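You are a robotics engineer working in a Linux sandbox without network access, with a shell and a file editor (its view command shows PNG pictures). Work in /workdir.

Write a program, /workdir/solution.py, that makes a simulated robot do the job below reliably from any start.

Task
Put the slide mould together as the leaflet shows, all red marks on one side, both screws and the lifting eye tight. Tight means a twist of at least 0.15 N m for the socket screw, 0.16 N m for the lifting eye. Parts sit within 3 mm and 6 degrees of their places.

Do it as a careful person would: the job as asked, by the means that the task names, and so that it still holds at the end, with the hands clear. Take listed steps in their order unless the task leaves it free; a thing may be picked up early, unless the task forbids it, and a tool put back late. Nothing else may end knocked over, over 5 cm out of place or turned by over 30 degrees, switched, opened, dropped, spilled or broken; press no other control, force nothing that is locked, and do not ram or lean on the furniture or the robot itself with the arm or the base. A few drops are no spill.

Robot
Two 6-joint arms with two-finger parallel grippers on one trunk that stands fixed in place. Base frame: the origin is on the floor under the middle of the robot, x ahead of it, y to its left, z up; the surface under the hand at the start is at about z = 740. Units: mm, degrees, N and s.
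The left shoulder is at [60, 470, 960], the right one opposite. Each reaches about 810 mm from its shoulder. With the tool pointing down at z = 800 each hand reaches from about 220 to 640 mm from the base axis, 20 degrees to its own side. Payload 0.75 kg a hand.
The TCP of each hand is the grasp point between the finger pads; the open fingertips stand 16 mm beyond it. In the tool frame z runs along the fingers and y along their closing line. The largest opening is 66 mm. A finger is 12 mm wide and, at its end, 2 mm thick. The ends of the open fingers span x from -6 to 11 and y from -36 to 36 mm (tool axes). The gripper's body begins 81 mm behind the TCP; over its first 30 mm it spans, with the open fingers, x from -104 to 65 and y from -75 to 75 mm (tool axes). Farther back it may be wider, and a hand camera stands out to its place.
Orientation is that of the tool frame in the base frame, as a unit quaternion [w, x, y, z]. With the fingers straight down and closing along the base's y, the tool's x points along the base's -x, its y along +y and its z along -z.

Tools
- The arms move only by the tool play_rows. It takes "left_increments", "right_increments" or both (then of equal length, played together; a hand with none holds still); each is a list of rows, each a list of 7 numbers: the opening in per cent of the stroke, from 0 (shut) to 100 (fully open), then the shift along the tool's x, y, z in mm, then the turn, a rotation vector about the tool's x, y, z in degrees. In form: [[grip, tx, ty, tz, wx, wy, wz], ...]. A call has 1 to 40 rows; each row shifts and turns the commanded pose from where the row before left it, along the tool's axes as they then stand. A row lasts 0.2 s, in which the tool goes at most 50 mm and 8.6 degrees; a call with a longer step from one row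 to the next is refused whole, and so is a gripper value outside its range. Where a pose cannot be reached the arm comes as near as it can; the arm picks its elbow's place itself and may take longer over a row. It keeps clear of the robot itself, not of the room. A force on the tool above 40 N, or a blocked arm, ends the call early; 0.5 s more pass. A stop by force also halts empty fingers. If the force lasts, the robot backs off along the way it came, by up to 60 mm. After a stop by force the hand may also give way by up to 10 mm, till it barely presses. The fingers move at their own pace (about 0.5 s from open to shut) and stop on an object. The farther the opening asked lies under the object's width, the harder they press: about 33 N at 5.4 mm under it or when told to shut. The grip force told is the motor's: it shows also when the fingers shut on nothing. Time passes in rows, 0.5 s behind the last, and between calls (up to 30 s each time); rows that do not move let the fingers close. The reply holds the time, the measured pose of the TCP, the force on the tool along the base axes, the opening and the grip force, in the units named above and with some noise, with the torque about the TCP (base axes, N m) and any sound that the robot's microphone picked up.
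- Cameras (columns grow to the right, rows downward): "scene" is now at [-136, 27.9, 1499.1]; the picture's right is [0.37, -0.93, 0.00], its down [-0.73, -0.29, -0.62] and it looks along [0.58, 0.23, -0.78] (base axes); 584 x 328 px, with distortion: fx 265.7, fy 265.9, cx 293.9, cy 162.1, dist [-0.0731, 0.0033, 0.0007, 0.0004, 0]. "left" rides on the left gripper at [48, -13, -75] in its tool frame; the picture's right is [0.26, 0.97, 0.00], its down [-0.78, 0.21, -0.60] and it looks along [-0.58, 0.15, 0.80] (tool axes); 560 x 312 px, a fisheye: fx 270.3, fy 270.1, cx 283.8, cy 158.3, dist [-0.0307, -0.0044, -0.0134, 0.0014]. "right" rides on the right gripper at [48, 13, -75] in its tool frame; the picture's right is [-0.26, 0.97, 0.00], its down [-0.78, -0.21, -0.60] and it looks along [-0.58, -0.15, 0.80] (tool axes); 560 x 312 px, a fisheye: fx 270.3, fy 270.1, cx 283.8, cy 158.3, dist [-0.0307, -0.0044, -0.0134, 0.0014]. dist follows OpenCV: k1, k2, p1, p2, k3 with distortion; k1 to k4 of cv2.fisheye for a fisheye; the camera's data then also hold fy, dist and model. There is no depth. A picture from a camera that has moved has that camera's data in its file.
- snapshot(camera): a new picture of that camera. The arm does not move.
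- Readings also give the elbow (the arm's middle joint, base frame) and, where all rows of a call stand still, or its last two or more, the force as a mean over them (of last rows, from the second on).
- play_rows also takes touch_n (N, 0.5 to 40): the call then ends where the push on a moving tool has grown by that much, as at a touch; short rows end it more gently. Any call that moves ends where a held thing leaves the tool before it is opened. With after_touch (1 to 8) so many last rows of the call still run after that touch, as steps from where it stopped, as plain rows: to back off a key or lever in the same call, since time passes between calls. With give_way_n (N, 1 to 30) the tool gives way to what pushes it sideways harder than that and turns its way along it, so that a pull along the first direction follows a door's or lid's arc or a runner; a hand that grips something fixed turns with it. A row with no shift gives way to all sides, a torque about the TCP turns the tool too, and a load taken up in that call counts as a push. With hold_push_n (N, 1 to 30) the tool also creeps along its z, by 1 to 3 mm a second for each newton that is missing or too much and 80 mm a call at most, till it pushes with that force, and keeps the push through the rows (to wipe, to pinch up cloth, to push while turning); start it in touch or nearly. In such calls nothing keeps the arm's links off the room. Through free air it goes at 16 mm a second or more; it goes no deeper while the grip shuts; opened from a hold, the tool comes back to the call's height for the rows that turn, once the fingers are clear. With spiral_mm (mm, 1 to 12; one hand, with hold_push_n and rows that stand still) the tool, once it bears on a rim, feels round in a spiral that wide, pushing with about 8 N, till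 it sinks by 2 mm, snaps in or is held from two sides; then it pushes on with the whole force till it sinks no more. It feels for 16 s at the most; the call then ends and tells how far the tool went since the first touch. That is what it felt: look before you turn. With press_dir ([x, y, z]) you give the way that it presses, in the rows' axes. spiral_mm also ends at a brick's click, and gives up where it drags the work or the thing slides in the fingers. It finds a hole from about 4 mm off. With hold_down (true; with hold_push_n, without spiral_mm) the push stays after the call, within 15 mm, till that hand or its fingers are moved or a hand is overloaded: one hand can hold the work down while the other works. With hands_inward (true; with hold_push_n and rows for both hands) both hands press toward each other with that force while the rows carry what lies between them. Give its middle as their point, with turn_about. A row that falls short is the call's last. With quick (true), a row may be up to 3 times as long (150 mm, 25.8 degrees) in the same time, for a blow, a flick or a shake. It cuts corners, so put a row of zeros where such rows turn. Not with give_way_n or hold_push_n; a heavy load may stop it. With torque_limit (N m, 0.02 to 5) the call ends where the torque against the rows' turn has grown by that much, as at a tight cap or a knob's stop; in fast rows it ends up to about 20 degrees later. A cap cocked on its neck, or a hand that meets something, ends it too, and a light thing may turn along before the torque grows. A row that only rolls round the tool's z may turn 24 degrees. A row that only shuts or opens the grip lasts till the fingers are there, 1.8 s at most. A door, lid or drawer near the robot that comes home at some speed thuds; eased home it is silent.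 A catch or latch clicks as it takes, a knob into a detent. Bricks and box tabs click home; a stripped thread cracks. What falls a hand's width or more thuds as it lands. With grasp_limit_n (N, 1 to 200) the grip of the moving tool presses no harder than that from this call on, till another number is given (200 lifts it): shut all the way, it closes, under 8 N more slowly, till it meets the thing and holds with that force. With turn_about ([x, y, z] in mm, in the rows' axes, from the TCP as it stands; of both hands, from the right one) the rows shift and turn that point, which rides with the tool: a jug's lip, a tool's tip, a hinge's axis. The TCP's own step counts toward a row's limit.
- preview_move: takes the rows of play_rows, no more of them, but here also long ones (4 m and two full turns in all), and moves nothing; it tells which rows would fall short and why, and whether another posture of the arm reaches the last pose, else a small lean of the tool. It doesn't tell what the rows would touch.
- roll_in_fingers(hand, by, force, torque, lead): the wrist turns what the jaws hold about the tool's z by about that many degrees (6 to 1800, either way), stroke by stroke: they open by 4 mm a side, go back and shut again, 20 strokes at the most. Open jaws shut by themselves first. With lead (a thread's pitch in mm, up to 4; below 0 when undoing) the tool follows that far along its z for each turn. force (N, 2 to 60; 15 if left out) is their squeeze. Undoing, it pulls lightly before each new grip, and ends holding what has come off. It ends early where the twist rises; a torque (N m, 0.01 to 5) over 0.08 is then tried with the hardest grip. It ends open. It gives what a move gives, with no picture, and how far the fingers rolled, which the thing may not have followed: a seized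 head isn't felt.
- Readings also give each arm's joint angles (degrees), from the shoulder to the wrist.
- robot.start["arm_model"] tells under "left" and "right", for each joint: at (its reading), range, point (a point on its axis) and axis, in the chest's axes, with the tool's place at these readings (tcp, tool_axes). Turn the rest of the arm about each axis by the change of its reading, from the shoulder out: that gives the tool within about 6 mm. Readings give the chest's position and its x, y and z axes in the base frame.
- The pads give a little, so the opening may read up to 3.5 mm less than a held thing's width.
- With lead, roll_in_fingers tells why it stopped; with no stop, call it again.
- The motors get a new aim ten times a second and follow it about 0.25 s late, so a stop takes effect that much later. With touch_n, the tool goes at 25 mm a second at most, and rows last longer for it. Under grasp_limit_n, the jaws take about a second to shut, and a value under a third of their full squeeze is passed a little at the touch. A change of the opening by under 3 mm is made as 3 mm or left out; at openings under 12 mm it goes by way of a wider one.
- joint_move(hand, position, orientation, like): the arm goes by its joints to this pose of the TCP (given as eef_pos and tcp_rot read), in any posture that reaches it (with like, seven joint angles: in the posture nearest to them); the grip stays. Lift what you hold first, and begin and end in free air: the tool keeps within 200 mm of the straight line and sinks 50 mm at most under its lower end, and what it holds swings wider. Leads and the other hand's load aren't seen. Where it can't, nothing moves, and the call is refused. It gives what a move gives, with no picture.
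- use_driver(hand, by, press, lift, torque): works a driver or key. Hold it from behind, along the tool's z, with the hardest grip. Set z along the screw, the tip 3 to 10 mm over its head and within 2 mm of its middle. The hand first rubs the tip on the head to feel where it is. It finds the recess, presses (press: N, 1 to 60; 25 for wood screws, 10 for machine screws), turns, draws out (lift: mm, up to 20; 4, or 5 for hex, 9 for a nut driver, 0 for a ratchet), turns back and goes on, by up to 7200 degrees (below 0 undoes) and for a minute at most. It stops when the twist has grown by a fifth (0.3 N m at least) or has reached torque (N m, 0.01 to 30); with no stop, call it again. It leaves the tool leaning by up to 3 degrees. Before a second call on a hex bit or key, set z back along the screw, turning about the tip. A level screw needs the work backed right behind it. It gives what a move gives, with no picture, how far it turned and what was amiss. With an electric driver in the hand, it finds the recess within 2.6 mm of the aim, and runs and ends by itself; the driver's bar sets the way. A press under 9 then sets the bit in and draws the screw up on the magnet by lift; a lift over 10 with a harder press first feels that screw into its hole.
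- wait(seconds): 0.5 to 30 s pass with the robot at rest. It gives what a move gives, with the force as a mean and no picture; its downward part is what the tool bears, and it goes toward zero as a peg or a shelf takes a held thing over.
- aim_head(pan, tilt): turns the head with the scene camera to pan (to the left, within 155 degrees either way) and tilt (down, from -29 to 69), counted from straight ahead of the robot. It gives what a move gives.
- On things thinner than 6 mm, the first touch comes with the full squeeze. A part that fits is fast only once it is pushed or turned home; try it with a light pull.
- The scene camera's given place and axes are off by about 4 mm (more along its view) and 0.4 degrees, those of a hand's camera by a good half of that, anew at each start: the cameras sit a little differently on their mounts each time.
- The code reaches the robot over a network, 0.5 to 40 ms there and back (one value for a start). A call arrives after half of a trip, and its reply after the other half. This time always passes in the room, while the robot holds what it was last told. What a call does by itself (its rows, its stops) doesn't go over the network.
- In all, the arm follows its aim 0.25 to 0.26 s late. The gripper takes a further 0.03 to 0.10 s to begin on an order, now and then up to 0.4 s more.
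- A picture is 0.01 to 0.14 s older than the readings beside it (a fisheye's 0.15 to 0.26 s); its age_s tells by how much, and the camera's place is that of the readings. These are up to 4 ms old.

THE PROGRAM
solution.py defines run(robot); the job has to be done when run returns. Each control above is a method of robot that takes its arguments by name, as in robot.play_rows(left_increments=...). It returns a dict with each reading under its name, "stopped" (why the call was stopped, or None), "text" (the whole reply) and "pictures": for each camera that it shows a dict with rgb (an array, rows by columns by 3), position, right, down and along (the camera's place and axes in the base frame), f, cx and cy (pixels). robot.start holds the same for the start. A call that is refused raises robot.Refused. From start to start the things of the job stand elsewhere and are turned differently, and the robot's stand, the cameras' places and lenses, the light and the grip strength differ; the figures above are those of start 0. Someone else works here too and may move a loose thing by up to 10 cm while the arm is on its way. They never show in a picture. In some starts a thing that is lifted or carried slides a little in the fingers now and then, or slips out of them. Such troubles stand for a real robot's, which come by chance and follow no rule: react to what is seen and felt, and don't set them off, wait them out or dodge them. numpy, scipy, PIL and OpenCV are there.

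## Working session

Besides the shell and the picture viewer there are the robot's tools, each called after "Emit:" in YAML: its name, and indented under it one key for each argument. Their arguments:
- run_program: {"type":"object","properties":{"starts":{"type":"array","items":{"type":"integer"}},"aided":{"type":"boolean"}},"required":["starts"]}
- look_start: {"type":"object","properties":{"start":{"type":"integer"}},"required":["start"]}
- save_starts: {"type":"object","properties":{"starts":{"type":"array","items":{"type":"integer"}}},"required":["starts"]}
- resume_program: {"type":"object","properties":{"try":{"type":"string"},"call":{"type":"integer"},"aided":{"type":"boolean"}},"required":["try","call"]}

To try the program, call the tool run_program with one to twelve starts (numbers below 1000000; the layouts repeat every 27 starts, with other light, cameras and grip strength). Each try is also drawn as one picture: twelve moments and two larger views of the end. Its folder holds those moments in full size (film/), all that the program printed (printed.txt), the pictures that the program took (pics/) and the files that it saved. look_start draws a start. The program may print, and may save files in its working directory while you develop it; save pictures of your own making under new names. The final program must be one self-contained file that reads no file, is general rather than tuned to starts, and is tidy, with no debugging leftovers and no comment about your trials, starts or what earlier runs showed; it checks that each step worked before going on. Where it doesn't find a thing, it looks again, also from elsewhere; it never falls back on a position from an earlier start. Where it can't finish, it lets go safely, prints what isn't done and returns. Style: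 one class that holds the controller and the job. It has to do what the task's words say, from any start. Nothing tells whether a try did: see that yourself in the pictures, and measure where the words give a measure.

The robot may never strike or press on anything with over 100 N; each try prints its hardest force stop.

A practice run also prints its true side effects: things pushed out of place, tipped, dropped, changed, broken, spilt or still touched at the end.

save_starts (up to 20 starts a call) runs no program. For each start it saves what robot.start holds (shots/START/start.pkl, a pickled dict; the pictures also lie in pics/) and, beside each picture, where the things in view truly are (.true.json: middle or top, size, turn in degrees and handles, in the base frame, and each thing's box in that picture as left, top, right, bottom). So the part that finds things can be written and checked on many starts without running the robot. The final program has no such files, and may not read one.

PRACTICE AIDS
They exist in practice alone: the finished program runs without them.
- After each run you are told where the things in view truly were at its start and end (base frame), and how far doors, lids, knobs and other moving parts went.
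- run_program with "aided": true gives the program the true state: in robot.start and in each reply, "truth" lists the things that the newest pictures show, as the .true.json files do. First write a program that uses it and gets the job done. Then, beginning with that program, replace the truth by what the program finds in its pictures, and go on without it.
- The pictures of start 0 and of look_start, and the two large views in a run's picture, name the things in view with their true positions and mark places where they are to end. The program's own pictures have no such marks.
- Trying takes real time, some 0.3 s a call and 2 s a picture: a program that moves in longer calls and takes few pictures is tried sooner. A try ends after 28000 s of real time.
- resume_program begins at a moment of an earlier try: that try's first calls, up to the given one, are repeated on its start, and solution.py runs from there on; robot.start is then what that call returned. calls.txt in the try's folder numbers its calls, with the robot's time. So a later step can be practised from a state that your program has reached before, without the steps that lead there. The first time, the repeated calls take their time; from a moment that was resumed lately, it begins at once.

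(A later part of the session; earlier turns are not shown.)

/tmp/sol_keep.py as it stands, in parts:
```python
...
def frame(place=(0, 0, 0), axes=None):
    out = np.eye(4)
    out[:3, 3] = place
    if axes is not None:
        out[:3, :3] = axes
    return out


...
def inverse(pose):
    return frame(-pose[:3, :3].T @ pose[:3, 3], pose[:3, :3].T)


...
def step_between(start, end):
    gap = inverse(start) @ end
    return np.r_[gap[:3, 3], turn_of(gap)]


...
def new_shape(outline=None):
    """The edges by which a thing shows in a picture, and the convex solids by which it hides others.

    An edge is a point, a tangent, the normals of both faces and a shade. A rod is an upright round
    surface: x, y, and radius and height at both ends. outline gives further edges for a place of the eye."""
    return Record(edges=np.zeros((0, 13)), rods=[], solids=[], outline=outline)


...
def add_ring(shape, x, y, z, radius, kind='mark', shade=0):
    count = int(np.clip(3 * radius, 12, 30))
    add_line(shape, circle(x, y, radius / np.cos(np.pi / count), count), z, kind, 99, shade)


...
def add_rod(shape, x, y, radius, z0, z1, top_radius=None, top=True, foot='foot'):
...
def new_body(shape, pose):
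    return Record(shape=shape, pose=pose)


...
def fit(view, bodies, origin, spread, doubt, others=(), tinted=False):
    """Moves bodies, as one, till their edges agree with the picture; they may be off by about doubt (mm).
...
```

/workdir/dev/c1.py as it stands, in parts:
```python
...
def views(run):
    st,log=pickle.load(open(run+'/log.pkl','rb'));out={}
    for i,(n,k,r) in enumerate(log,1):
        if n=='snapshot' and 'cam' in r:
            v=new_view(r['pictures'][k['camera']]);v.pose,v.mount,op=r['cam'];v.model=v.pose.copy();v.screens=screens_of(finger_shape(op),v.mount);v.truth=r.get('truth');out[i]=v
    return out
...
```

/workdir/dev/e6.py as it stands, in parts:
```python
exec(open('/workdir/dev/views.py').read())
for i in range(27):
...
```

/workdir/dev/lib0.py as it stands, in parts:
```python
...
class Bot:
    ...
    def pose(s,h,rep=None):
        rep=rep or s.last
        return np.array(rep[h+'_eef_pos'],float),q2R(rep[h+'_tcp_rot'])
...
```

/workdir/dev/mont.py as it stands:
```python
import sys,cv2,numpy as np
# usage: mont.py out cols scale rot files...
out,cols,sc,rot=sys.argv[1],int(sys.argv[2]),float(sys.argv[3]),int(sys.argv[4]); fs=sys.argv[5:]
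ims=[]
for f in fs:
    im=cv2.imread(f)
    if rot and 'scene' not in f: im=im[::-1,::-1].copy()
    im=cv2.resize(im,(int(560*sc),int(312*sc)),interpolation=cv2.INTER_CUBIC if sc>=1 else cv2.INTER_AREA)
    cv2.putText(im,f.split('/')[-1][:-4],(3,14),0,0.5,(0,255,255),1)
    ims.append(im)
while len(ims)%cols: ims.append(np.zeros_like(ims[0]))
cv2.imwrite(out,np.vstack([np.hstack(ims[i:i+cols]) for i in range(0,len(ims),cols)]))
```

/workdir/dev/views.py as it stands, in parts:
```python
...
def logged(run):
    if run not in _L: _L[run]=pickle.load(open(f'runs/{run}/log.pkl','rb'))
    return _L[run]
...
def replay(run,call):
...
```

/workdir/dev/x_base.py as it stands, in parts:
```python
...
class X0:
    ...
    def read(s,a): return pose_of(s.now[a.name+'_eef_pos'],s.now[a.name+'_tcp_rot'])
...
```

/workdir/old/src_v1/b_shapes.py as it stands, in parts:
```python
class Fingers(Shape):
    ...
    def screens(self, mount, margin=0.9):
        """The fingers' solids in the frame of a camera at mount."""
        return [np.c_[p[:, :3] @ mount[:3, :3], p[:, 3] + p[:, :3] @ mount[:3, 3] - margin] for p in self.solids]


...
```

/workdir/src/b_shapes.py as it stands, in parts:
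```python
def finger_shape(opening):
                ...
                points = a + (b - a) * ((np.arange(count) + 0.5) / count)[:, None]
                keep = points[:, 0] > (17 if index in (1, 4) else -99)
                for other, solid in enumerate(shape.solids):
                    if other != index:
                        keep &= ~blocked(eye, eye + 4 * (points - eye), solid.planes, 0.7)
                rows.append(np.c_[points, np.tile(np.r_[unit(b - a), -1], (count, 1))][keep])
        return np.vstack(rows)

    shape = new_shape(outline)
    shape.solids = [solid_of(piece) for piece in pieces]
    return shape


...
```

```bash
cd /workdir; awk '$1>=150 && $1<=186' runs/031_start9/out.txt | cut -c1-220; echo; awk '$1>=268 && $1<=330' runs/031_start11/out.txt | cut -c1-220 | head -60
```

```text
154   under base 0.74 [124, 120] [-0.23 -0.34  0.07 -0.17  0.05 -0.13] dT [ 1.2 -5.5] yaw 0 tilt 0 foot 0(0)
154   seated size plug 0.89 [30] [-0.4   0.06  1.8  -0.17  0.05 -0.13] dT [ 1.7 -5.4] yaw 0 tilt 0 foot 25(26)
154   lies [-0.19  0.22  1.69  0.    0.    0.  ] True
157   pressed [ 1.39 -0.84  0.5 ] [-6.   4.4 23.3]
162   under base 0.78 [147, 139] [ 0.33 -0.    0.39 -0.12  0.13  0.02] dT [ 1.4 -5.7] yaw 0 tilt 0 foot 0(0)
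162   seated size plug 0.79 [30] [ 0.74 -0.    0.18 -0.12  0.13  0.02] dT [ 1.1 -5. ] yaw 0 tilt 0 foot 25(26)
162   lies [ 0.35 -0.04 -0.32  0.    0.    0.  ] True
162 DONE size plug 0.50 dT [ 0.8 -5. ] yaw 0 tilt 0 foot 25(25) [0.92 0.  ]
162 ROUTE t=286 date plug right grasp 14 cost 21.1 lean 0->0 [ 471. -285.  762.] -> [340.   0. 740.] table
166   track rack 0.86 285 [ 0.05  0.04  0.26 -0.13  0.13  0.04] dT [ 1.3 -5.6] yaw 0 tilt 0 foot 0(0)
166   sight date plug 0.88 [36] [0.02 0.28 0.   0.   0.   0.  ] dT [ 1.5 -5.6] yaw 0 tilt 0 foot 22(22)
169   track rack 0.74 201 [-0.13 -0.36 -0.26 -0.02  0.12  0.02] dT [ 0.9 -5.5] yaw 0 tilt 0 foot 0(0)
169   sight date plug 0.00 [37] [-0.01  0.01  0.    0.    0.    0.  ] dT [-67.8  -9.5] yaw 0 tilt 0 foot 22(22)
169 ROUTE t=299 date plug right grasp 15 cost 21.5 lean 6->6 [ 471. -285.  762.] -> [340.   0. 740.] table
172   track rack 0.73 321 [ 0.2   0.3  -0.28 -0.1   0.08 -0.  ] dT [ 1.2 -5.7] yaw 0 tilt 0 foot 0(0)
172   sight date plug 0.01 [38] [-0.07 -0.1   0.    0.    0.    0.  ] dT [-67.6  -9.6] yaw 0 tilt 0 foot 22(22)
175   under rack 0.81 285 [-0.13  0.11 -0.11 -0.07  0.07 -0.01] dT [ 1.3 -5.5] yaw 0 tilt 0 foot 0(0)
175   seated date plug 0.01 [38] [-0.12  0.12 -0.12 -0.07  0.07 -0.01] dT [-67.4  -9.6] yaw 0 tilt 0 foot 22(21)
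175   lies [-0.    0.    0.02  0.    0.    0.  ] True
178   under rack 0.86 198 [-0.56 -0.32  0.26 -0.03  0.06  0.08] T?
178   seated date plug 0.00 [38] [-0.46 -0.2   0.2  -0.03  0.06  0.08] T?
178   lies [ 0. -0. -0.  0.  0.  0.] True
178 TROUBLE the date plug is not where it was
184   under rack 0.84 266 [-0.38 -0.39 -0.14 -0.05  0.1   0.08] dT [ 0.8 -5.3] yaw 0 tilt 0 foot 0(0)
184   seated date plug 0.04 [37] [-0.31 -0.25  0.   -0.05  0.1   0.08] dT [-67.8  -9.4] yaw 0 tilt 0 foot 22(22)
184   lies [-0.03  0.01  0.23  0.    0.    0.  ] True

271   hold pin 0.66 [45] [-0.11  0.09 -0.86 -0.11 -0.14  0.  ] tilt 0.3 dT [-2.6 -2.5] yaw 0 tilt 0 foot 45(45)
274   hold pin 0.63 [42] [-0.38  0.15 -0.77 -0.81 -3.63  0.05] tilt 3.8 dT [ 0.9 -1.8] yaw 0 tilt 0 foot 72(73)
274   track base 0.70 260 [ 0.09  0.08 -0.34 -0.16  0.07 -0.1 ] dT [ 0.6 -2.4] yaw 0 tilt 0 foot 0(0)
278   hold pin 0.76 [46] [ 1.01 -0.29 -0.23  0.29  2.48 -0.  ] tilt 2.8 dT [-0.4 -1.9] yaw 0 tilt 4 foot 36(37)
279   over seat [ 0.49 -0.74 22.87  0.07 -0.25 -0.24]
280   lowered to 13 [ 3.57 -1.66 21.41] [-0.7  1.4 13.1]
281   ! the left tool went since the first touch: [2.8, 2.4, -11.0]
282   then [ 5.94  0.71 10.2 ]
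283   lowered to 3 [ 3.29 -1.22 10.22] [-7.9  3.4  8.9]
284   ! the left tool went since the first touch: [11.4, 3.5, -27.4] | stopped in row 10 (left hand): it sank and bears again, or is held from two sides
285   then [ 14.71   2.02 -17.32]
291   under base 0.88 63 [-0.48 -0.65 -0.39 -0.03 -0.03  0.03] dT [ 0.  -1.8] yaw 0 tilt 0 foot 0(0)
291   seated pin 0.32 [50] [-0.46  0.44  0.64 -0.03  0.03  0.03] dT [-43.4  -0.1] yaw 0 tilt 63 foot -2(5)
291   lies [ 0.24 -0.07  1.1   0.    0.    0.  ] True
294   under base 0.87 246 [ 0.15 -0.64 -0.87  0.05  0.09  0.09] dT [-0.2 -2.4] yaw 0 tilt 0 foot 0(0)
294   seated pin 0.12 [54] [-0.74 -0.12 -0.68  0.09 -0.05  0.09] dT [-43.9  -0.6] yaw 0 tilt 63 foot -2(4)
294   lies [ 0.07 -0.04  0.    0.    0.    0.  ] True
294 TROUBLE the pin is not in its place
300   under base 0.68 280 [-0.2  -0.67 -0.39 -0.08  0.17  0.15] dT [-0.1 -2.1] yaw 0 tilt 0 foot 0(0)
300   seated pin 0.22 [54] [-0.97  0.39 -1.94  0.17  0.08  0.15] dT [-43.9  -0.1] yaw 0 tilt 63 foot -2(3)
300   lies [-0.04  0.09 -1.79  0.    0.    0.  ] True
303   under base 0.87 254 [ 0.06 -0.34 -0.46  0.05  0.12  0.05] dT [ 0.1 -2.4] yaw 0 tilt 0 foot 0(0)
303   seated pin 0.13 [54] [-0.34 -0.06 -0.21  0.12 -0.05  0.05] dT [-43.5  -0.7] yaw 0 tilt 63 foot -2(4)
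303   lies [ 0.1  -0.03  0.    0.    0.    0.  ] True
305 scene camera [0.84 0.87 0.34 0.94 0.96 0.86 0.89 0.82 0.82 0.77 0.79 0.78 0.8  0.33 0.53]
308   guesses pin hand (525,323 72 e70 c65) (525,323 -108 e66 c63) (541,318 -107 e50 c66) (543,317 72 e45 c63) (517,322 0 e32 c72) dT [-1.3  0.3] yaw 0 tilt 63 foot -2(6)
311   guesses pin hand (536,318 -110 e39 c73) (526,322 73 e42 c70) (527,322 -110 e47 c64) (515,322 0 e19 c81) (540,317 72 e33 c65) dT [ 9.8 -4.1] yaw 0 tilt 63 foot -2(6)
314   guesses pin hand (525,322 71 e54 c71) (512,324 0 e36 c85) (540,317 -106 e41 c71) (522,323 -107 e47 c65) (540,317 73 e31 c66) dT [-1.7 -0.5] yaw 0 tilt 63 foot -2(6)
317   guesses pin hand (530,326 -119 e70 c89) (527,328 61 e72 c84) (517,333 -117 e73 c59) (511,313 0 e6 c44) (529,334 94 e11 c29) dT [3.1 3.7] yaw 0 tilt 63 foot -2(6)
317   guesses pin scene (619,663 -179 e91 c45) (619,638 179 e90 c44) (652,152 177 e75 c42) (650,107 178 e73 c43) (650,85 177 e63 c50) dT [ 92.3 340.5] yaw 0 tilt 63 foot -2(6)
320   guesses pin hand (617,662 179 e54 c78) (617,650 0 e58 c67) (617,641 -179 e54 c64) (617,664 -4 e47 c49) (615,639 0 e4 c39) dT [ 90.4 339.6] yaw 0 tilt 63 foot -2(6)
323   guesses pin hand (621,669 0 e33 c69) (620,662 0 e40 c58) (620,675 165 e31 c66) (624,654 0 e31 c66) (620,655 179 e44 c52) dT [ 94.5 346.6] yaw 0 tilt 63 foot -2(0)
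326   guesses pin hand (616,641 1 e52 c60) (637,673 0 e39 c51) (636,674 121 e25 c63) (634,672 -57 e24 c58) (622,665 128 e16 c47) dT [ 89.3 318.4] yaw 0 tilt 63 foot -2(6)
329   guesses pin hand (643,117 163 e28 c35) (647,120 127 e19 c26) (644,184 107 e5 c39) (643,159 0 e19 c12) (629,125 0 e13 c16) dT [ 75.8 167.5] yaw 0 tilt 0 foot 4(6)
```

```bash
cd /workdir; ls runs/031_start11/dbg | grep -E "^027[1-8]"; python3 dev/mont.py v/a.png 2 0.8 0 runs/031_start11/dbg/0271_hold_pin.jpg runs/031_start11/dbg/0274_hold_pin.jpg runs/031_start11/dbg/0278_hold_pin.jpg runs/031_start11/dbg/0291_seated_pin.jpg; cat src/c_vision.py
```

```text
0271_hold_pin.jpg
0274_hold_pin.jpg
0274_track_base.jpg
0278_hold_pin.jpg
# ---------------------------------------------------------------- pictures

def slopes_of(image):
    return [cv2.Sobel(image, cv2.CV_32F, 1 - axis, axis, scale=0.125) for axis in (0, 1)]


def new_view(data):
    """A picture with its camera. screens are things, in the camera's frame, that hide what lies behind them."""
    rgb = np.asarray(data['rgb']).astype(np.float32) + 8
    axes = Rotation.from_matrix(np.array([data['right'], data['down'], data['along']], float).T).as_matrix()
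    logs = np.log(cv2.GaussianBlur(rgb, (0, 0), 0.6))
    warmth, redness, level = logs[..., 0] - logs[..., 2], logs[..., 0] - logs[..., 1], logs.mean(2)
    wood = (warmth > 0.35) & (warmth < 0.85) & (redness < 0.4)
    usual = [np.median(layer[wood]) if wood.mean() > 0.02 else other
             for layer, other in ((warmth, 0.6), (redness, 0.22), (level, np.median(level)))]
    grey, red = ramp(warmth, usual[0] - 0.2, usual[0] - 0.4), ramp(redness, usual[1] + 0.1, usual[1] + 0.22)
    light = ramp(level, usual[2] - 0.3, usual[2] - 0.05)
    yellow = ramp(warmth - usual[0] - 2 * (redness - usual[1]), 0.18, 0.38)
    dark = np.maximum(grey * (1 - light), ramp(level, usual[2] - 0.22, usual[2] - 0.42) * (1 - red))
    return Record(data=data, pose=frame(data['position'], axes), fisheye=data['model'] == 'fisheye', screens=[],
                  size=level.shape, maps=None,
                  slopes=slopes_of(cv2.GaussianBlur(np.sqrt(rgb) * 12, (0, 0), 0.7)),
                  tint_slopes=slopes_of(np.dstack([warmth * 120] * 3)),
                  colours={'grey': grey, 'light': grey * light, 'dark': dark, 'red': red,
                           'yellow': yellow, 'any': np.max([grey, dark, red, yellow], 0)})


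def new_body(shape, pose):
    return Record(shape=shape, pose=pose)


def project(view, points):
    """Pixels of points in the camera's frame."""
    data, k = view.data, view.data['dist']
    x, y, z = points[..., 0], points[..., 1], points[..., 2]
    if view.fisheye:
        radius = np.hypot(x, y) + 1e-9
        angle = np.arctan2(radius, z)
        t = np.minimum(angle, 1.2) ** 2
        scale = angle * (1 + t * (k[0] + t * (k[1] + t * (k[2] + t * k[3])))) / radius
        u, v = x * scale, y * scale
    else:
        x, y = x / np.maximum(z, 1), y / np.maximum(z, 1)
        t = np.minimum(x * x + y * y, 3)
        scale = 1 + t * (k[0] + t * (k[1] + t * k[4]))
        u = x * scale + 2 * k[2] * x * y + k[3] * (t + 2 * x * x)
        v = y * scale + 2 * k[3] * x * y + k[2] * (t + 2 * y * y)
    return np.stack([u * data['f'] + data['cx'], v * data['fy'] + data['cy']], -1)


def in_picture(view, pixels, border=3):
    u, v = pixels[..., 0], pixels[..., 1]
    good = (u > border) & (u < view.size[1] - 1 - border) & (v > border) & (v < view.size[0] - 1 - border)
    if view.fisheye:
        good &= np.hypot(u - view.data['cx'], v - view.data['cy']) < 0.95 * view.data['f']
    return good


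def screens_in(view):
    return [new_body(screen.shape, view.pose @ screen.pose) for screen in view.screens]


def uncovered(view, bodies):
    """A picture that is 1 where none of the bodies or screens shows, and 0 elsewhere."""
    mask = np.zeros(view.size, np.uint8)
    for body in list(bodies) + screens_in(view):
        local = inverse(view.pose) @ body.pose
        for solid in body.shape.solids:
            points = carry(local, solid.points)
            if (points[:, 2] > 0).any():
                pixels = project(view, points[points[:, 2] > 0]).round().astype(np.int32)
                cv2.fillConvexPoly(mask, cv2.convexHull(pixels), 1)
    return (1 - cv2.dilate(mask, np.ones((5, 5)))).astype(np.float32)


def sample(view, image, points):
    """An image's values at a grid of points in the base frame; 0 outside the picture."""
    pixels = project(view, carry(inverse(view.pose), points)).astype(np.float32)
    return cv2.remap(image, pixels[..., 0], pixels[..., 1], cv2.INTER_LINEAR) * in_picture(view, pixels, 1)


def grid(xs, ys, z):
    return np.stack([*np.meshgrid(xs, ys, indexing='ij'), np.full((len(xs), len(ys)), float(z))], -1)


def spot(view, marks, area, yaws, pitch, known, count=4, allowed=lambda places: True):
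    """The upright frames on the table, within area (x0, x1, y0, y1), where a pattern of colours fits best.

    marks are groups of a colour, a weight and points; known bodies count for nothing. allowed tells which places
    come into question. Gives pairs of a score and a frame."""
    pad = int(max(np.hypot(*points[:, :2].T).max() for _, _, points in marks) / pitch) + 1
    xs, ys = (low + pitch * np.arange(-pad, int((high - low) / pitch) + 1 + pad) for low, high in (area[:2], area[2:]))
    rows, columns = len(xs) - 2 * pad, len(ys) - 2 * pad
    clear, layers, found = uncovered(view, known), {}, []
    possible = allowed(grid(xs[pad:-pad], ys[pad:-pad], TABLE))
    for yaw in yaws:
        score = np.zeros((rows, columns), np.float32)
        for colour, weight, points in marks:
            cells = np.round(carry(flat(0, 0, 0, yaw), points) / (pitch, pitch, 1.5 * pitch)).astype(int) + (pad, pad, 0)
            total = np.zeros_like(score)
            for i, j, level in cells:
                if (colour, level) not in layers:
                    layers[colour, level] = sample(view, view.colours[colour] * clear, grid(xs, ys, TABLE + 1.5 * pitch * level))
                total += layers[colour, level][i:i + rows, j:j + columns]
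            score += total * (weight / len(cells))
        peaks = np.flatnonzero((score >= cv2.dilate(score, np.ones((7, 7)))) & possible)
        for index in peaks[np.argsort(-score.flat[peaks])[:count]]:
            found.append((float(score.flat[index]), xs[pad + index // columns], ys[pad + index % columns], yaw))
    best = []
    for score, x, y, yaw in sorted(found, reverse=True):
        pose = flat(x, y, TABLE, yaw)
        if len(best) < count and all(np.linalg.norm(pose[:3, 3] - other[:3, 3]) > 12
                                     or angle_between(pose[:3, 0], other[:3, 0]) > 35 for _, other in best):
            best.append((score, pose))
    return best


def visible(view, body, bodies):
    """The edges of a body that the picture shows."""
    edges = facing(body.shape, carry(inverse(body.pose), view.pose[:3, 3]))
    edges = edges[in_picture(view, project(view, carry(inverse(view.pose) @ body.pose, edges[:, :3])))]
    points = carry(body.pose, edges[:, :3])
    good = np.ones(len(edges), bool)
    for others, margin in ((bodies, 0), (screens_in(view), 0.9)):
        for other in others:
            back = inverse(other.pose)
            eye, there = carry(back, view.pose[:3, 3]), carry(back, points)
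            there = there + 0.8 * unit(eye - there)
            for solid in other.shape.solids:
                good &= ~blocked(eye, there, solid.planes, -0.35 if other is body else margin)
    return edges[good]


def trace(view, pose, edges):
    """Camera-frame points, pixels and unit normals in the picture of a body's edges."""
    local = inverse(view.pose) @ pose
    points = carry(local, edges[:, :3])
    pixels = project(view, points)
    along = unit(project(view, points + 0.1 * edges[:, 3:6] @ local[:3, :3].T) - pixels)
    return points, pixels, np.c_[-along[:, 1], along[:, 0]]


def match(slopes, pixels, normals, shades, width):
    """Offset along each normal, and strength (0 to 1), of the best edge within about width pixels."""
    reach = int(np.ceil(2 * width + 1.5))
    steps = np.arange(-reach, reach + 0.1, 0.5)
    line = (pixels[:, None] + steps[:, None] * normals[:, None]).astype(np.float32)
    gx, gy = (cv2.remap(s, line[..., 0], line[..., 1], cv2.INTER_CUBIC) for s in slopes)
    nx, ny = normals[:, 0, None, None], normals[:, 1, None, None]
    across, along = gx * nx + gy * ny, gy * nx - gx * ny
    power = np.sqrt((across ** 2).mean(2))
    strength = np.clip(power - 0.8 * np.sqrt((along ** 2).mean(2)) - 0.8, 0, None)
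    strength = strength / (strength + 2.5) * (across.sum(2) * shades[:, None] >= 0)
    left, middle, right = power[:, :-2], power[:, 1:-1], power[:, 2:]
    peak = (middle > left) & (middle >= right)
    offsets = steps[1:-1] + 0.25 * (right - left) / np.maximum(2 * middle - left - right, 1e-6) * peak
    strength = strength[:, 1:-1] * peak
    best = (strength * np.exp(-0.5 * (offsets / width) ** 2)).argmax(1)
    rows = np.arange(len(best))
    return offsets[rows, best], strength[rows, best]


def fit(view, bodies, origin, spread, doubt, others=(), tinted=False):
    """Moves bodies, as one, till their edges agree with the picture; they may be off by about doubt (mm).

    spread (mm, degrees) bounds the move along the axes of origin, a frame that goes with them. Gives where
    origin then is, the share of edges found (in all, and for each body) and how firmly they hold it there."""
    spread = np.array(spread, float)
    free = spread > 0
    distance = np.mean([np.linalg.norm(body.pose[:3, 3] - view.pose[:3, 3]) for body in bodies])
    first = np.clip(doubt * view.data['f'] / distance, 1.2, 16)
    widths = np.r_[np.geomspace(first, 0.8, int(4 + 2.5 * np.log(first))), 0.8]
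    places = [inverse(origin) @ body.pose for body in bodies]
    total = np.zeros(6)
    for index, width in enumerate(widths):
        now = [new_body(body.shape, origin @ place) for body, place in zip(bodies, places)]
        if index % 4 == 0:
            edges = [visible(view, body, now + list(others)) for body in now]
        firmness, pull, scores = np.zeros((6, 6)), np.zeros(6), []
        for body, place, rows in zip(now, places, edges):
            if not len(rows):
                scores.append(0.0)
                continue
            points, pixels, normals = trace(view, body.pose, rows)
            offsets, strength = match(view.tint_slopes if tinted else view.slopes, pixels, normals, rows[:, 6], width)
            near = max(0.8, 0.45 * view.data['f'] / distance)
            scores.append(float(np.mean(np.minimum(1, 2 * strength) * np.exp(-0.5 * (offsets / near) ** 2))))
            weights = strength / (1 + (offsets / (0.7 * width)) ** 2) ** 2 / (0.8 * width + 0.2) ** 2
            gain = np.stack([((project(view, points + 0.05 * axis) - pixels) * normals).sum(1) / 0.05
                             for axis in np.eye(3)], 1) @ view.pose[:3, :3].T @ origin[:3, :3]
            slope = np.c_[gain, np.radians(np.cross(carry(place, rows[:, :3]), gain))] * free
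            firmness += slope.T @ (slope * weights[:, None])
            pull += slope.T @ (weights * offsets)
        prior = np.diag(1 / np.where(free, spread, 1) ** 2)
        step = np.linalg.solve(firmness + prior, pull - prior @ total) * free
        total += step
        origin = moved(origin, step)
    seen = [len(rows) for rows in edges]
    return Record(pose=origin, score=np.dot(scores, seen) / max(10, sum(seen)), scores=scores, seen=seen,
                  firmness=firmness)


def marks_of(shape, colour, rest):
    """Points within a resting shape, which should show its colour, and beside it, which should show the table.

    The sides of a part take on the table's colour, so only the top counts of a low one."""
    def within(cloud):
        local = carry(inverse(rest), cloud)
        return np.any([(local @ s.planes[:, :3].T + s.planes[:, 3]).max(1) < 0 for s in shape.solids], 0)

    points = carry(rest, np.vstack([solid.points for solid in shape.solids]))
    size = np.ptp(points, axis=0)
    cloud = np.random.default_rng(0).uniform(points.min(0) - (10, 10, 0), points.max(0) + (10, 10, 0), (20000, 3))
    inside = within(cloud)
    gap = cKDTree(cloud[inside, :2]).query(cloud[:, :2])[0]
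    count = int(np.clip(np.linalg.norm(size), 40, 90))
    if size.max() < 100 and size[2] < 30:
        colour = colour if colour in ('yellow', 'red') else 'grey'
        depth = cKDTree(cloud[gap > 0.7, :2]).query(cloud[:, :2])[0]
        top = cloud[inside & (depth > 2) & ~within(cloud + 2 * Z)][:count]
        return [(colour, 1.0, top), (colour, -1.0, lifted(cloud[(gap > 1.5) & (gap < 6), :2][:count], 0.75 * top[:, 2].mean()))]
    depth = cKDTree(cloud[~inside]).query(cloud)[0]
    sure = depth > min(5, 0.55 * depth.max())
    if size[0] > 100:
        sure &= ~within(cloud + 4 * Z)
    return [(colour, 1.0, cloud[sure][:count]), ('any', -1.0, cloud[(gap > 6) & (gap < 14)][:count])]
```

View /workdir/v/a.png

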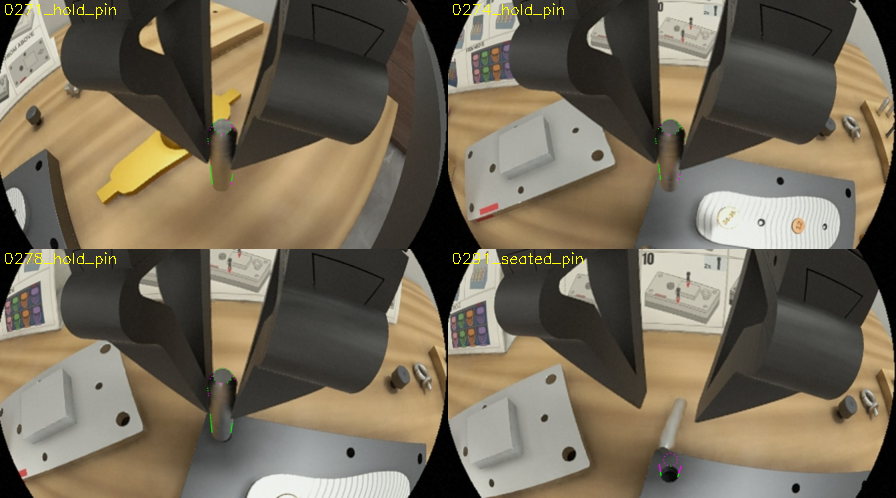

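```bash
cd /workdir; sed -n '/^def add_ring/,/^def eye_shape/p' src/b_shapes.py | head -5; grep -n -A22 "^def add_rod" src/*.py | cut -d- -f3- | head -40; grep -n -A32 "^def facing" src/*.py | cut -d- -f3- | head -48
```

```text
src/a_geom.py:164:def add_rod(shape, x, y, radius, z0, z1, top_radius=None, top=True, foot='foot'):
    top_radius = top_radius or radius
    shape.rods.append((x, y, radius, z0, top_radius, z1))
    shape.solids.append(solid_of(np.vstack([lifted(circle(x, y, radius, 12), z0),
                                             lifted(circle(x, y, top_radius, 12), z1)])))
    if top:
        add_ring(shape, x, y, z1, top_radius, 'top')
    if foot:
        add_ring(shape, x, y, z0, radius, foot)


def facing(shape, eye):
    """Points, tangents and shades of the edges that face an eye given in the shape's frame."""
    edges = shape.edges
    sight = unit(eye - edges[:, :3])
    front = np.maximum((sight * edges[:, 6:9]).sum(1), (sight * edges[:, 9:12]).sum(1)) > 0.12
    rows = [edges[front][:, [0, 1, 2, 3, 4, 5, 12]]]
    for x, y, r0, z0, r1, z1 in shape.rods:
        reach = np.hypot(eye[0] - x, eye[1] - y)
        cosine = (r0 + (r1 - r0) * (eye[2] - z0) / (z1 - z0)) / max(reach, 1e-6)
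        if abs(cosine) > 0.8:
            continue
        count = max(2, int((z1 - z0) / 2))
src/a_geom.py:175:def facing(shape, eye):
    """Points, tangents and shades of the edges that face an eye given in the shape's frame."""
    edges = shape.edges
    sight = unit(eye - edges[:, :3])
    front = np.maximum((sight * edges[:, 6:9]).sum(1), (sight * edges[:, 9:12]).sum(1)) > 0.12
    rows = [edges[front][:, [0, 1, 2, 3, 4, 5, 12]]]
    for x, y, r0, z0, r1, z1 in shape.rods:
        reach = np.hypot(eye[0] - x, eye[1] - y)
        cosine = (r0 + (r1 - r0) * (eye[2] - z0) / (z1 - z0)) / max(reach, 1e-6)
        if abs(cosine) > 0.8:
            continue
        count = max(2, int((z1 - z0) / 2))
        share = ((np.arange(count) + 0.5) / count)[:, None]
        for sign in (-1, 1):
            angle = np.arctan2(eye[1] - y, eye[0] - x) + sign * np.arccos(cosine)
            a = np.array([x + r0 * np.cos(angle), y + r0 * np.sin(angle), z0])
            b = np.array([x + r1 * np.cos(angle), y + r1 * np.sin(angle), z1])
            rows.append(np.c_[a + (b - a) * share, np.tile(np.r_[unit(b - a), 0], (count, 1))])
    return np.vstack(rows + ([shape.outline(eye)] if shape.outline else []))
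```

```bash
cd /workdir; cat > dev/h1.py <<'EOF'
# in-hand pin fits with/without foot
exec(open('/workdir/dev/views.py').read())
np.set_printoptions(precision=1,suppress=True,linewidth=220)
def pin(foot,z0=0,r=5.95):
    import copy
    sh=new_shape() if 'new_shape' in globals() else None
    add_rod(sh,0,0,5.95,z0,56,top=False,foot=None);add_rod(sh,0,0,5.95,56,63,3.5,foot=None)
    if foot: add_ring(sh,0,0,z0,r,'foot')
    return sh
res={}
ims=[]
for run in sorted(glob.glob('runs/031_*')):
    V=[v for v in logged(run[5:])['views'] if v['part']=='pin']
    prev=None
    for W in V:
        if prev is None or W['call']-prev['call']>9 or W['arm']!=prev['arm']: hold=W['hold']
        prev=W
        s,v=replay(run[5:],W['call']);arm=s.arm
        bare=Record(**{**vars(v),'pose':arm.mount,'screens':v.screens[:1]});pv=frame((3.5,0,12))
        for k,sh in (('no',pin(0)),('foot',pin(1)),('foot5',pin(1,0,5.4))):
            f=fit(bare,[new_body(sh,hold)],pv,(2,1,2,1,3,0),4)
            P=f.pose@inverse(pv)@hold
            res.setdefault(k,[]).append(np.r_[f.score,step_between(pv,f.pose),(P-hold)[:3,3]])
for k,R in res.items():
    R=np.array(R);print(k,len(R),'\n mean',R.mean(0).round(2),'\n std',R.std(0).round(2),'\n mad',1.48*np.median(np.abs(R-np.median(R,0)),0))
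EOF
grep -n "^def new_shape" -A4 src/*.py | cut -c1-150; python3 dev/h1.py
```

```text
src/a_geom.py:127:def new_shape(outline=None):
src/a_geom.py-128-    """The edges by which a thing shows in a picture, and the convex solids by which it hides others.
src/a_geom.py-129-
src/a_geom.py-130-    An edge is a point, a tangent, the normals of both faces and a shade. A rod is an upright round
src/a_geom.py-131-    surface: x, y, and radius and height at both ends. outline gives further edges for a place of the eye."""
no 108 
 mean [ 0.8 -0.1  0.1 -0.4  0.  -0.5  0.  -0.4  0.1 -0.3] 
 std [0.1 0.4 0.2 0.4 0.3 0.7 0.  0.8 0.3 0.5] 
 mad [0.1 0.4 0.2 0.4 0.4 0.5 0.  0.7 0.3 0.4]
foot 108 
 mean [ 0.8 -0.1  0.1 -0.4  0.  -0.6  0.  -0.5  0.1 -0.3] 
 std [0.1 0.4 0.2 0.4 0.3 0.5 0.  0.5 0.3 0.6] 
 mad [0.1 0.3 0.2 0.4 0.4 0.4 0.  0.4 0.3 0.5]
foot5 108 
 mean [ 0.8  0.   0.1 -0.3  0.1 -0.  -0.  -0.   0.  -0.3] 
 std [0.1 0.3 0.2 0.5 0.3 0.5 0.  0.5 0.3 0.5] 
 mad [0.1 0.3 0.2 0.4 0.4 0.4 0.  0.4 0.3 0.4]
```

```bash
cd /workdir; for s in 0 1 2 4 5 7 9 11 12 14 16; do awk -v s=$s '/ROUTE/{p=$4" "$5} /over seat/{o=$0} /lowered/{l=$0} /first touch/{print s, p, "|", substr(o,1,50), "|", substr(l,5,45), "|", substr($0,index($0,"touch")+6,50)}' runs/031_start$s/out.txt; done; awk '$1>=196 && $1<=216' runs/031_start2/out.txt | cut -c1-200;  awk '$1>=366 && $1<=392' runs/031_start0/out.txt | cut -c1-200
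```

```text
0 size plug | 129   over seat [-1.38  0.73 11.17 -0.11  0.24  0. |   lowered to 4 [2.34 2.84 8.18] [-10.  -12.6  |  [0.8, -0.9, -3.8]
0 pin left | 284   over seat [-0.22  0.02 23.07 -0.05 -0.07 -0. |   lowered to 13 [ 2.43 -1.31 19.8 ] [ 1.5 -0. |  [-3.0, 2.2, -19.9] | stopped in row 10 (left hand
1 date plug | 204   over seat [-2.37 -1.19 11.32  0.23  0.32  0. |   lowered to 4 [-1.15 -0.6   8.02] [-5.5  2.4 |  [2.0, -0.2, -4.4]
2 size plug | 129   over seat [ 1.79 -0.7  12.36  0.04 -0.11  0. |   lowered to 4 [ 1.5  -1.43  7.55] [ 1.1 -1.3 |  [0.7, 1.9, -2.4]
2 date plug | 193   over seat [ 1.83  0.11 14.17 -0.16 -0.4   0. |   lowered to 4 [ 0.6  -0.72  8.8 ] [ 3.9 -2.3 |  [-17.9, -0.2, 0.2]
2 date plug | 202   over seat [ 0.62 -0.24 12.19 -0.17  0.07 -0. |   lowered to 4 [-0.12  0.2   8.68] [-0.1 -0.7 |  [10.0, 12.7, 0.1]
2 date plug | 211   over seat [ 1.46 -0.28 12.27 -0.06 -0.32  0. |   lowered to 4 [ 1.64 -2.57  8.97] [ 1.3 -0.8 |  [9.7, 4.3, 0.1]
2 date plug | 240   over seat [-1.37 -1.1  11.02 -0.21  0.41  0. |   lowered to 4 [ 0.93 -2.53  8.33] [-1.8  0.7 |  [0.1, 2.6, -5.4] | stopped in row 10 (left hand):
2 pin left | 347   over seat [-0.18  1.12 23.05  0.08 -0.03 -0. |   lowered to 13 [ 1.98 -0.62 18.48] [-3.1  1. |  [-0.3, 0.2, -18.9] | stopped in row 10 (left hand
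4 insert left | 95   over seat [-0.76  0.04  8.98 -0.11  0.14 -0.0 |  lowered to 0.00 [ 1.27 -1.18  7.2 ] [-1.5  4 |  [-1.2, 1.1, -7.0] | stopped in row 10 (left hand)
4 date plug | 202   over seat [ 0.69  0.63 13.54  0.34 -0.16 -0. |   lowered to 4 [1.48 1.24 8.21] [ 3.2 -2.5  8 |  [-0.5, -1.0, -6.9] | stopped in row 10 (left hand
4 pin left | 301   over seat [ 0.47  1.87 23.64 -0.03  0.03  0. |   lowered to 13 [ 1.34 -0.54 17.33] [0.2 1.1  |  [0.9, 1.4, -32.5] | stopped in row 10 (left hand)
4 pin right | 337   over seat [ 0.7   0.71 23.04  0.1   0.08  0. |   lowered to 0 [0.59 1.29 4.31] [ -8.  -12.1  |  [0.5, 2.8, -6.6] | stopped in row 10 (right hand)
5 date plug | 179   over seat [-1.12  0.5  10.64  0.08  0.29 -0. |   lowered to 4 [ 1.29 -0.77  7.68] [0.1 1.  5 |  [0.4, 0.3, -4.0] | stopped in row 10 (left hand):
7 size plug | 147   over seat [-0.54  0.46 12.25 -0.05 -0.07  0. |   lowered to 4 [-0.1   0.55  7.64] [-4.4  4.8 |  [-1.0, -2.0, 0.0]
7 date plug | 201   over seat [ 1.71  0.4  12.53  0.02 -0.02  0. |   lowered to 4 [ 2.87 -1.49  7.96] [-0.1 -0.5 |  [-2.8, 1.3, -0.9]
7 pin left | 331   over seat [ 0.56 -0.29 22.14  0.35 -0.1  -0. |   lowered to 13 [ 2.77 -1.72 19.52] [ 0.9 -0. |  [-1.1, 0.9, -19.4] | stopped in row 10 (left hand
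11 pin left | 279   over seat [ 0.49 -0.74 22.87  0.07 -0.25 -0. |   lowered to 13 [ 3.57 -1.66 21.41] [-0.7  1. |  [2.8, 2.4, -11.0]
11 pin left | 279   over seat [ 0.49 -0.74 22.87  0.07 -0.25 -0. |   lowered to 3 [ 3.29 -1.22 10.22] [-7.9  3.4 |  [11.4, 3.5, -27.4] | stopped in row 10 (left hand
12 pin left | 355   over seat [ 0.09 -1.11 24.95 -0.19  0.07  0. |   lowered to 13 [ 1.55 -2.28 19.97] [ 5.8 -4. |  [1.3, 0.2, -14.2] | stopped in row 10 (left hand)
14 date plug | 189   over seat [ 0.72  1.31 14.25  0.15  0.22 -0. |   lowered to 4 [ 0.77 -2.68  9.13] [ 1.6 -2.2 |  [9.1, 4.4, 0.0]
14 date plug | 198   over seat [-0.09  1.12 11.85  0.03 -0.16 -0. |   lowered to 4 [ 0.67 -1.19  9.18] [ 1.7 -1.8 |  [9.2, 2.0, 0.0]
14 date plug | 207   over seat [ 1.58 -1.99  9.24 -0.39 -0.31  0. |   lowered to 4 [ 0.66 -1.47  9.35] [-2.8  3.5 |  [-10.8, -1.9, -0.1]
14 pin right | 363   over seat [-0.82 -0.41 22.93  0.11  0.04  0. |   lowered to 13 [ 1.09  1.89 19.85] [ 2.6  2. |  [-1.4, -1.4, -18.9] | stopped in row 10 (right ha
16 pin left | 238   over seat [-1.45 -1.13 21.83 -0.18  0.26 -0. |   lowered to 13 [ 0.38 -2.23 19.72] [-0.4  1. |  [0.9, 0.8, -19.6] | stopped in row 10 (left hand)
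16 pin left | 284   over seat [-0.95  1.   23.56 -0.2  -0.08 -0. |   lowered to 13 [ 1.74  0.32 19.2 ] [-3.3  3. |  [-0.2, -0.9, -19.8] | stopped in row 10 (left han
16 pin left | 332   over seat [-0.67 -0.75 21.98 -0.2  -0.05 -0. |   lowered to 13 [ 1.98 -3.7  20.71] [-11.7    |  [0.6, 1.9, -17.8] | stopped in row 10 (left hand)
16 pin left | 381   over seat [-1.03 -0.19 20.24 -0.1   0.31  0. |   lowered to 13 [ 2.94 -1.91 18.04] [10.1 -5. |  [4.1, -1.0, -10.9] | stopped in row 10 (left hand
16 pin left | 381   over seat [-1.03 -0.19 20.24 -0.1   0.31  0. |   lowered to 3 [ 0.49 -0.33  7.33] [-13.1   7 |  [-4.1, 2.2, -7.0] | stopped in row 10 (left hand)
196   then [-17.4   -0.72   8.85]
201   hold date plug 0.91 [23] [0.03 0.06 0.06 0.03 0.58 0.  ] tilt 0.7 dT [-3.8  2.9] yaw 0 tilt 1 foot 53(53)
201   track base 0.80 197 [ 0.55 -0.32  0.3   0.24  0.1   0.14] dT [-4.5  2.1] yaw 0 tilt 0 foot 0(0)
202   over seat [ 0.62 -0.24 12.19 -0.17  0.07 -0.23]
203   lowered to 4 [-0.12  0.2   8.68] [-0.1 -0.7 14.2]
204   ! the left tool went since the first touch: [10.0, 12.7, 0.1]
205   then [10.13 13.1   9.16]
210   hold date plug 0.87 [23] [-0.06 -0.08  0.01  0.07 -0.32  0.  ] tilt 0.7 dT [-4.1  2.7] yaw 0 tilt 0 foot 54(54)
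210   track base 0.83 200 [-0.21  0.01 -0.02  0.13  0.1  -0.09] dT [-4.5  2.3] yaw 0 tilt 0 foot 0(0)
211   over seat [ 1.46 -0.28 12.27 -0.06 -0.32  0.11]
212   lowered to 4 [ 1.64 -2.57  8.97] [ 1.3 -0.8 11.2]
213   ! the left tool went since the first touch: [9.7, 4.3, 0.1]
214   then [11.27  2.09  9.2 ]
216 TROUBLE the date plug does not go in
372   under base 0.56 200 [ 0.21 -0.95 -0.83  0.03  0.    0.37] dT [4.8 2.8] yaw 0 tilt 0 foot 0(0)
372   seated cavity plate 0.91 [223] [ 0.2   0.48  5.73 -0.51  2.77 -0.27] dT [4.2 2.2] yaw 0 tilt 3 foot 25(30)
372   lies [-0.    1.44  6.56 -0.54  2.76 -0.64] True
375   pressed [-2.74  4.1   1.19] [-6.1 -8.8 13.7]
380   under base 0.66 208 [-0.61  0.84  0.56 -0.03 -0.06 -0.1 ] dT [4.1 2.1] yaw 0 tilt 0 foot 0(0)
380   seated cavity plate 0.32 [261] [-0.67  1.99 -0.54 -0.08  0.71 -0.74] dT [2.3 2.4] yaw 0 tilt 0 foot 25(31)
380   lies [-0.    1.15 -1.08 -0.05  0.77 -0.64] True
383   under base 0.71 207 [-0.39  2.72  1.36 -0.04 -0.   -0.49] dT [2.2 2. ] yaw 0 tilt 0 foot 0(1)
383   seated cavity plate 0.79 [248] [ 0.55  1.51 -5.08  0.35 -2.43  0.03] dT [2.8 2.7] yaw 0 tilt 0 foot 25(26)
383   lies [ 1.03 -1.2  -6.45  0.38 -2.43  0.52] True
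383 TROUBLE the cavity plate is not in its place
389   under base 0.74 278 [-1.41  1.9   0.72 -0.02  0.05 -0.57] dT [3.1 1.1] yaw 0 tilt 0 foot 0(0)
389   seated cavity plate 0.91 [277] [ 0.14  1.02 -6.09  0.49 -2.62  0.25] dT [3.4 2.3] yaw 0 tilt 0 foot 25(25)
389   lies [ 1.58 -0.86 -6.76  0.5  -2.67  0.83] True
392   under base 0.73 219 [-0.28  2.7   1.21 -0.04  0.01 -0.41] dT [2.2 2.1] yaw 0 tilt 0 foot 0(1)
392   seated cavity plate 0.69 [262] [ 0.78  1.54 -4.38 -0.04 -1.34 -0.37] dT [2.6 3.2] yaw 0 tilt 0 foot 25(27)
392   lies [ 1.15 -1.16 -5.6  -0.01 -1.36  0.04] True
```

```bash
cd /workdir; for s in 0 1 2 4 5 7 9 11 12 14 16; do awk -v s=$s '/ROUTE/{p=$4" "$5" "$6" g"$8" "$12; e=$NF} /at grasp/{g=$0; sub(/.*at grasp/,"",g)} /hold/{h=$0; sub(/.*\] tilt/,"",h);sub(/dT.*foot/,"",h)} /  then/{ if (p ~ /plug/) {t=$0; sub(/.*then/,"",t); print s, p, "| at",g, "| hold",h,"| then", t}}' runs/031_start$s/out.txt; done
```

```text
0 size plug right g6 12->12 | at  [-0.74 -0.3  -1.31] | hold  0.1  50(50) | then  [2.91 2.33 7.07]
0 date plug left g4 0->0 | at  [-1.09  1.59 -1.12] | hold  1.2  52(51) | then  [ 1.9  -1.85  5.02]
1 size plug left g4 0->0 | at  [-0.7   0.91 -0.03] | hold  0.4  52(51) | then  [ 0.62 -0.17  4.49]
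1 date plug left g4 0->0 | at  [-2.52 -1.46 -0.2 ] | hold  0.7  52(51) | then  [ 1.31 -0.74  3.57]
2 size plug left g4 0->0 | at  [ 0.26 -0.6  -1.44] | hold  0.5  53(52) | then  [2.06 0.56 6.46]
2 date plug left g2 12->12 | at  [ 0.39  0.95 -3.13] | hold  0.3  54(53) | then  [-17.4   -0.72   8.85]
2 date plug left g2 12->12 | at  [ 0.39  0.95 -3.13] | hold  0.7  53(53) | then  [10.13 13.1   9.16]
2 date plug left g2 12->12 | at  [ 0.39  0.95 -3.13] | hold  0.7  54(54) | then  [11.27  2.09  9.2 ]
2 date plug left g4 0->0 | at  [-0.5   0.42 -0.31] | hold  0.1  51(50) | then  [ 0.99 -0.18  3.25]
4 size plug left g4 0->0 | at  [-0.43  0.74  0.75] | hold  0.4  52(51) | then  [0.16 0.8  4.44]
4 date plug left g4 0->0 | at  [ 0.25 -0.1   3.02] | hold  0.3  50(50) | then  [ 1.11 -0.08  1.67]
5 size plug left g4 0->0 | at  [ 0.03 -0.28  1.31] | hold  0.1  52(52) | then  [ 0.31 -0.06  4.36]
5 date plug left g4 0->0 | at  [-0.06  0.51  0.61] | hold  0.9  52(51) | then  [ 1.89 -0.7   3.33]
7 size plug left g4 0->0 | at  [-0.74 -0.01  0.39] | hold  0.3  55(54) | then  [-0.13 -1.57  4.89]
7 date plug left g4 0->0 | at  [-0.44  1.2  -2.12] | hold  0.4  52(50) | then  [-0.15 -0.21  6.94]
9 size plug left g4 0->0 | at  [-1.1   0.71 -0.48] | hold  0.7  52(52) | then  [0.36 0.21 5.51]
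11 size plug left g4 0->0 | at  [-1.03  1.41 -1.98] | hold  0.5  53(52) | then  [0.12 0.82 6.68]
11 date plug left g4 0->0 | at  [-2.37  1.81 -2.45] | hold  0.3  52(51) | then  [ 0.43 -0.23  5.92]
12 size plug left g4 0->0 | at  [-0.99  0.21 -0.42] | hold  0.6  53(52) | then  [0.38 0.24 3.86]
12 date plug left g4 0->0 | at  [ 0.39 -0.2  -0.7 ] | hold  0.4  52(51) | then  [ 0.35 -0.55  5.37]
14 size plug left g4 0->0 | at  [ 0.8  -1.46  1.7 ] | hold  1.3  51(50) | then  [-0.09  0.47  4.01]
14 date plug left g3 6->6 | at  [-2.85  1.79 -3.94] | hold  0.6  48(48) | then  [10.29  0.73  9.47]
14 date plug left g3 6->6 | at  [-2.85  1.79 -3.94] | hold  0.1  54(53) | then  [9.17 0.28 9.28]
14 date plug left g3 6->6 | at  [-2.85  1.79 -3.94] | hold  0.2  52(51) | then  [-9.3  -4.2   9.25]
14 date plug left g5 6->6 | at  [ 0.78 -1.89  0.96] | hold  0.8  48(47) | then  [ 0.65 -1.14  5.95]
16 size plug left g4 0->0 | at  [ 0.71 -1.18  0.58] | hold  0.8  54(52) | then  [ 0.94 -0.32  5.11]
16 date plug left g4 0->0 | at  [-0.14  0.16  0.39] | hold  0.7  52(50) | then  [ 0.76 -1.36  6.42]
```

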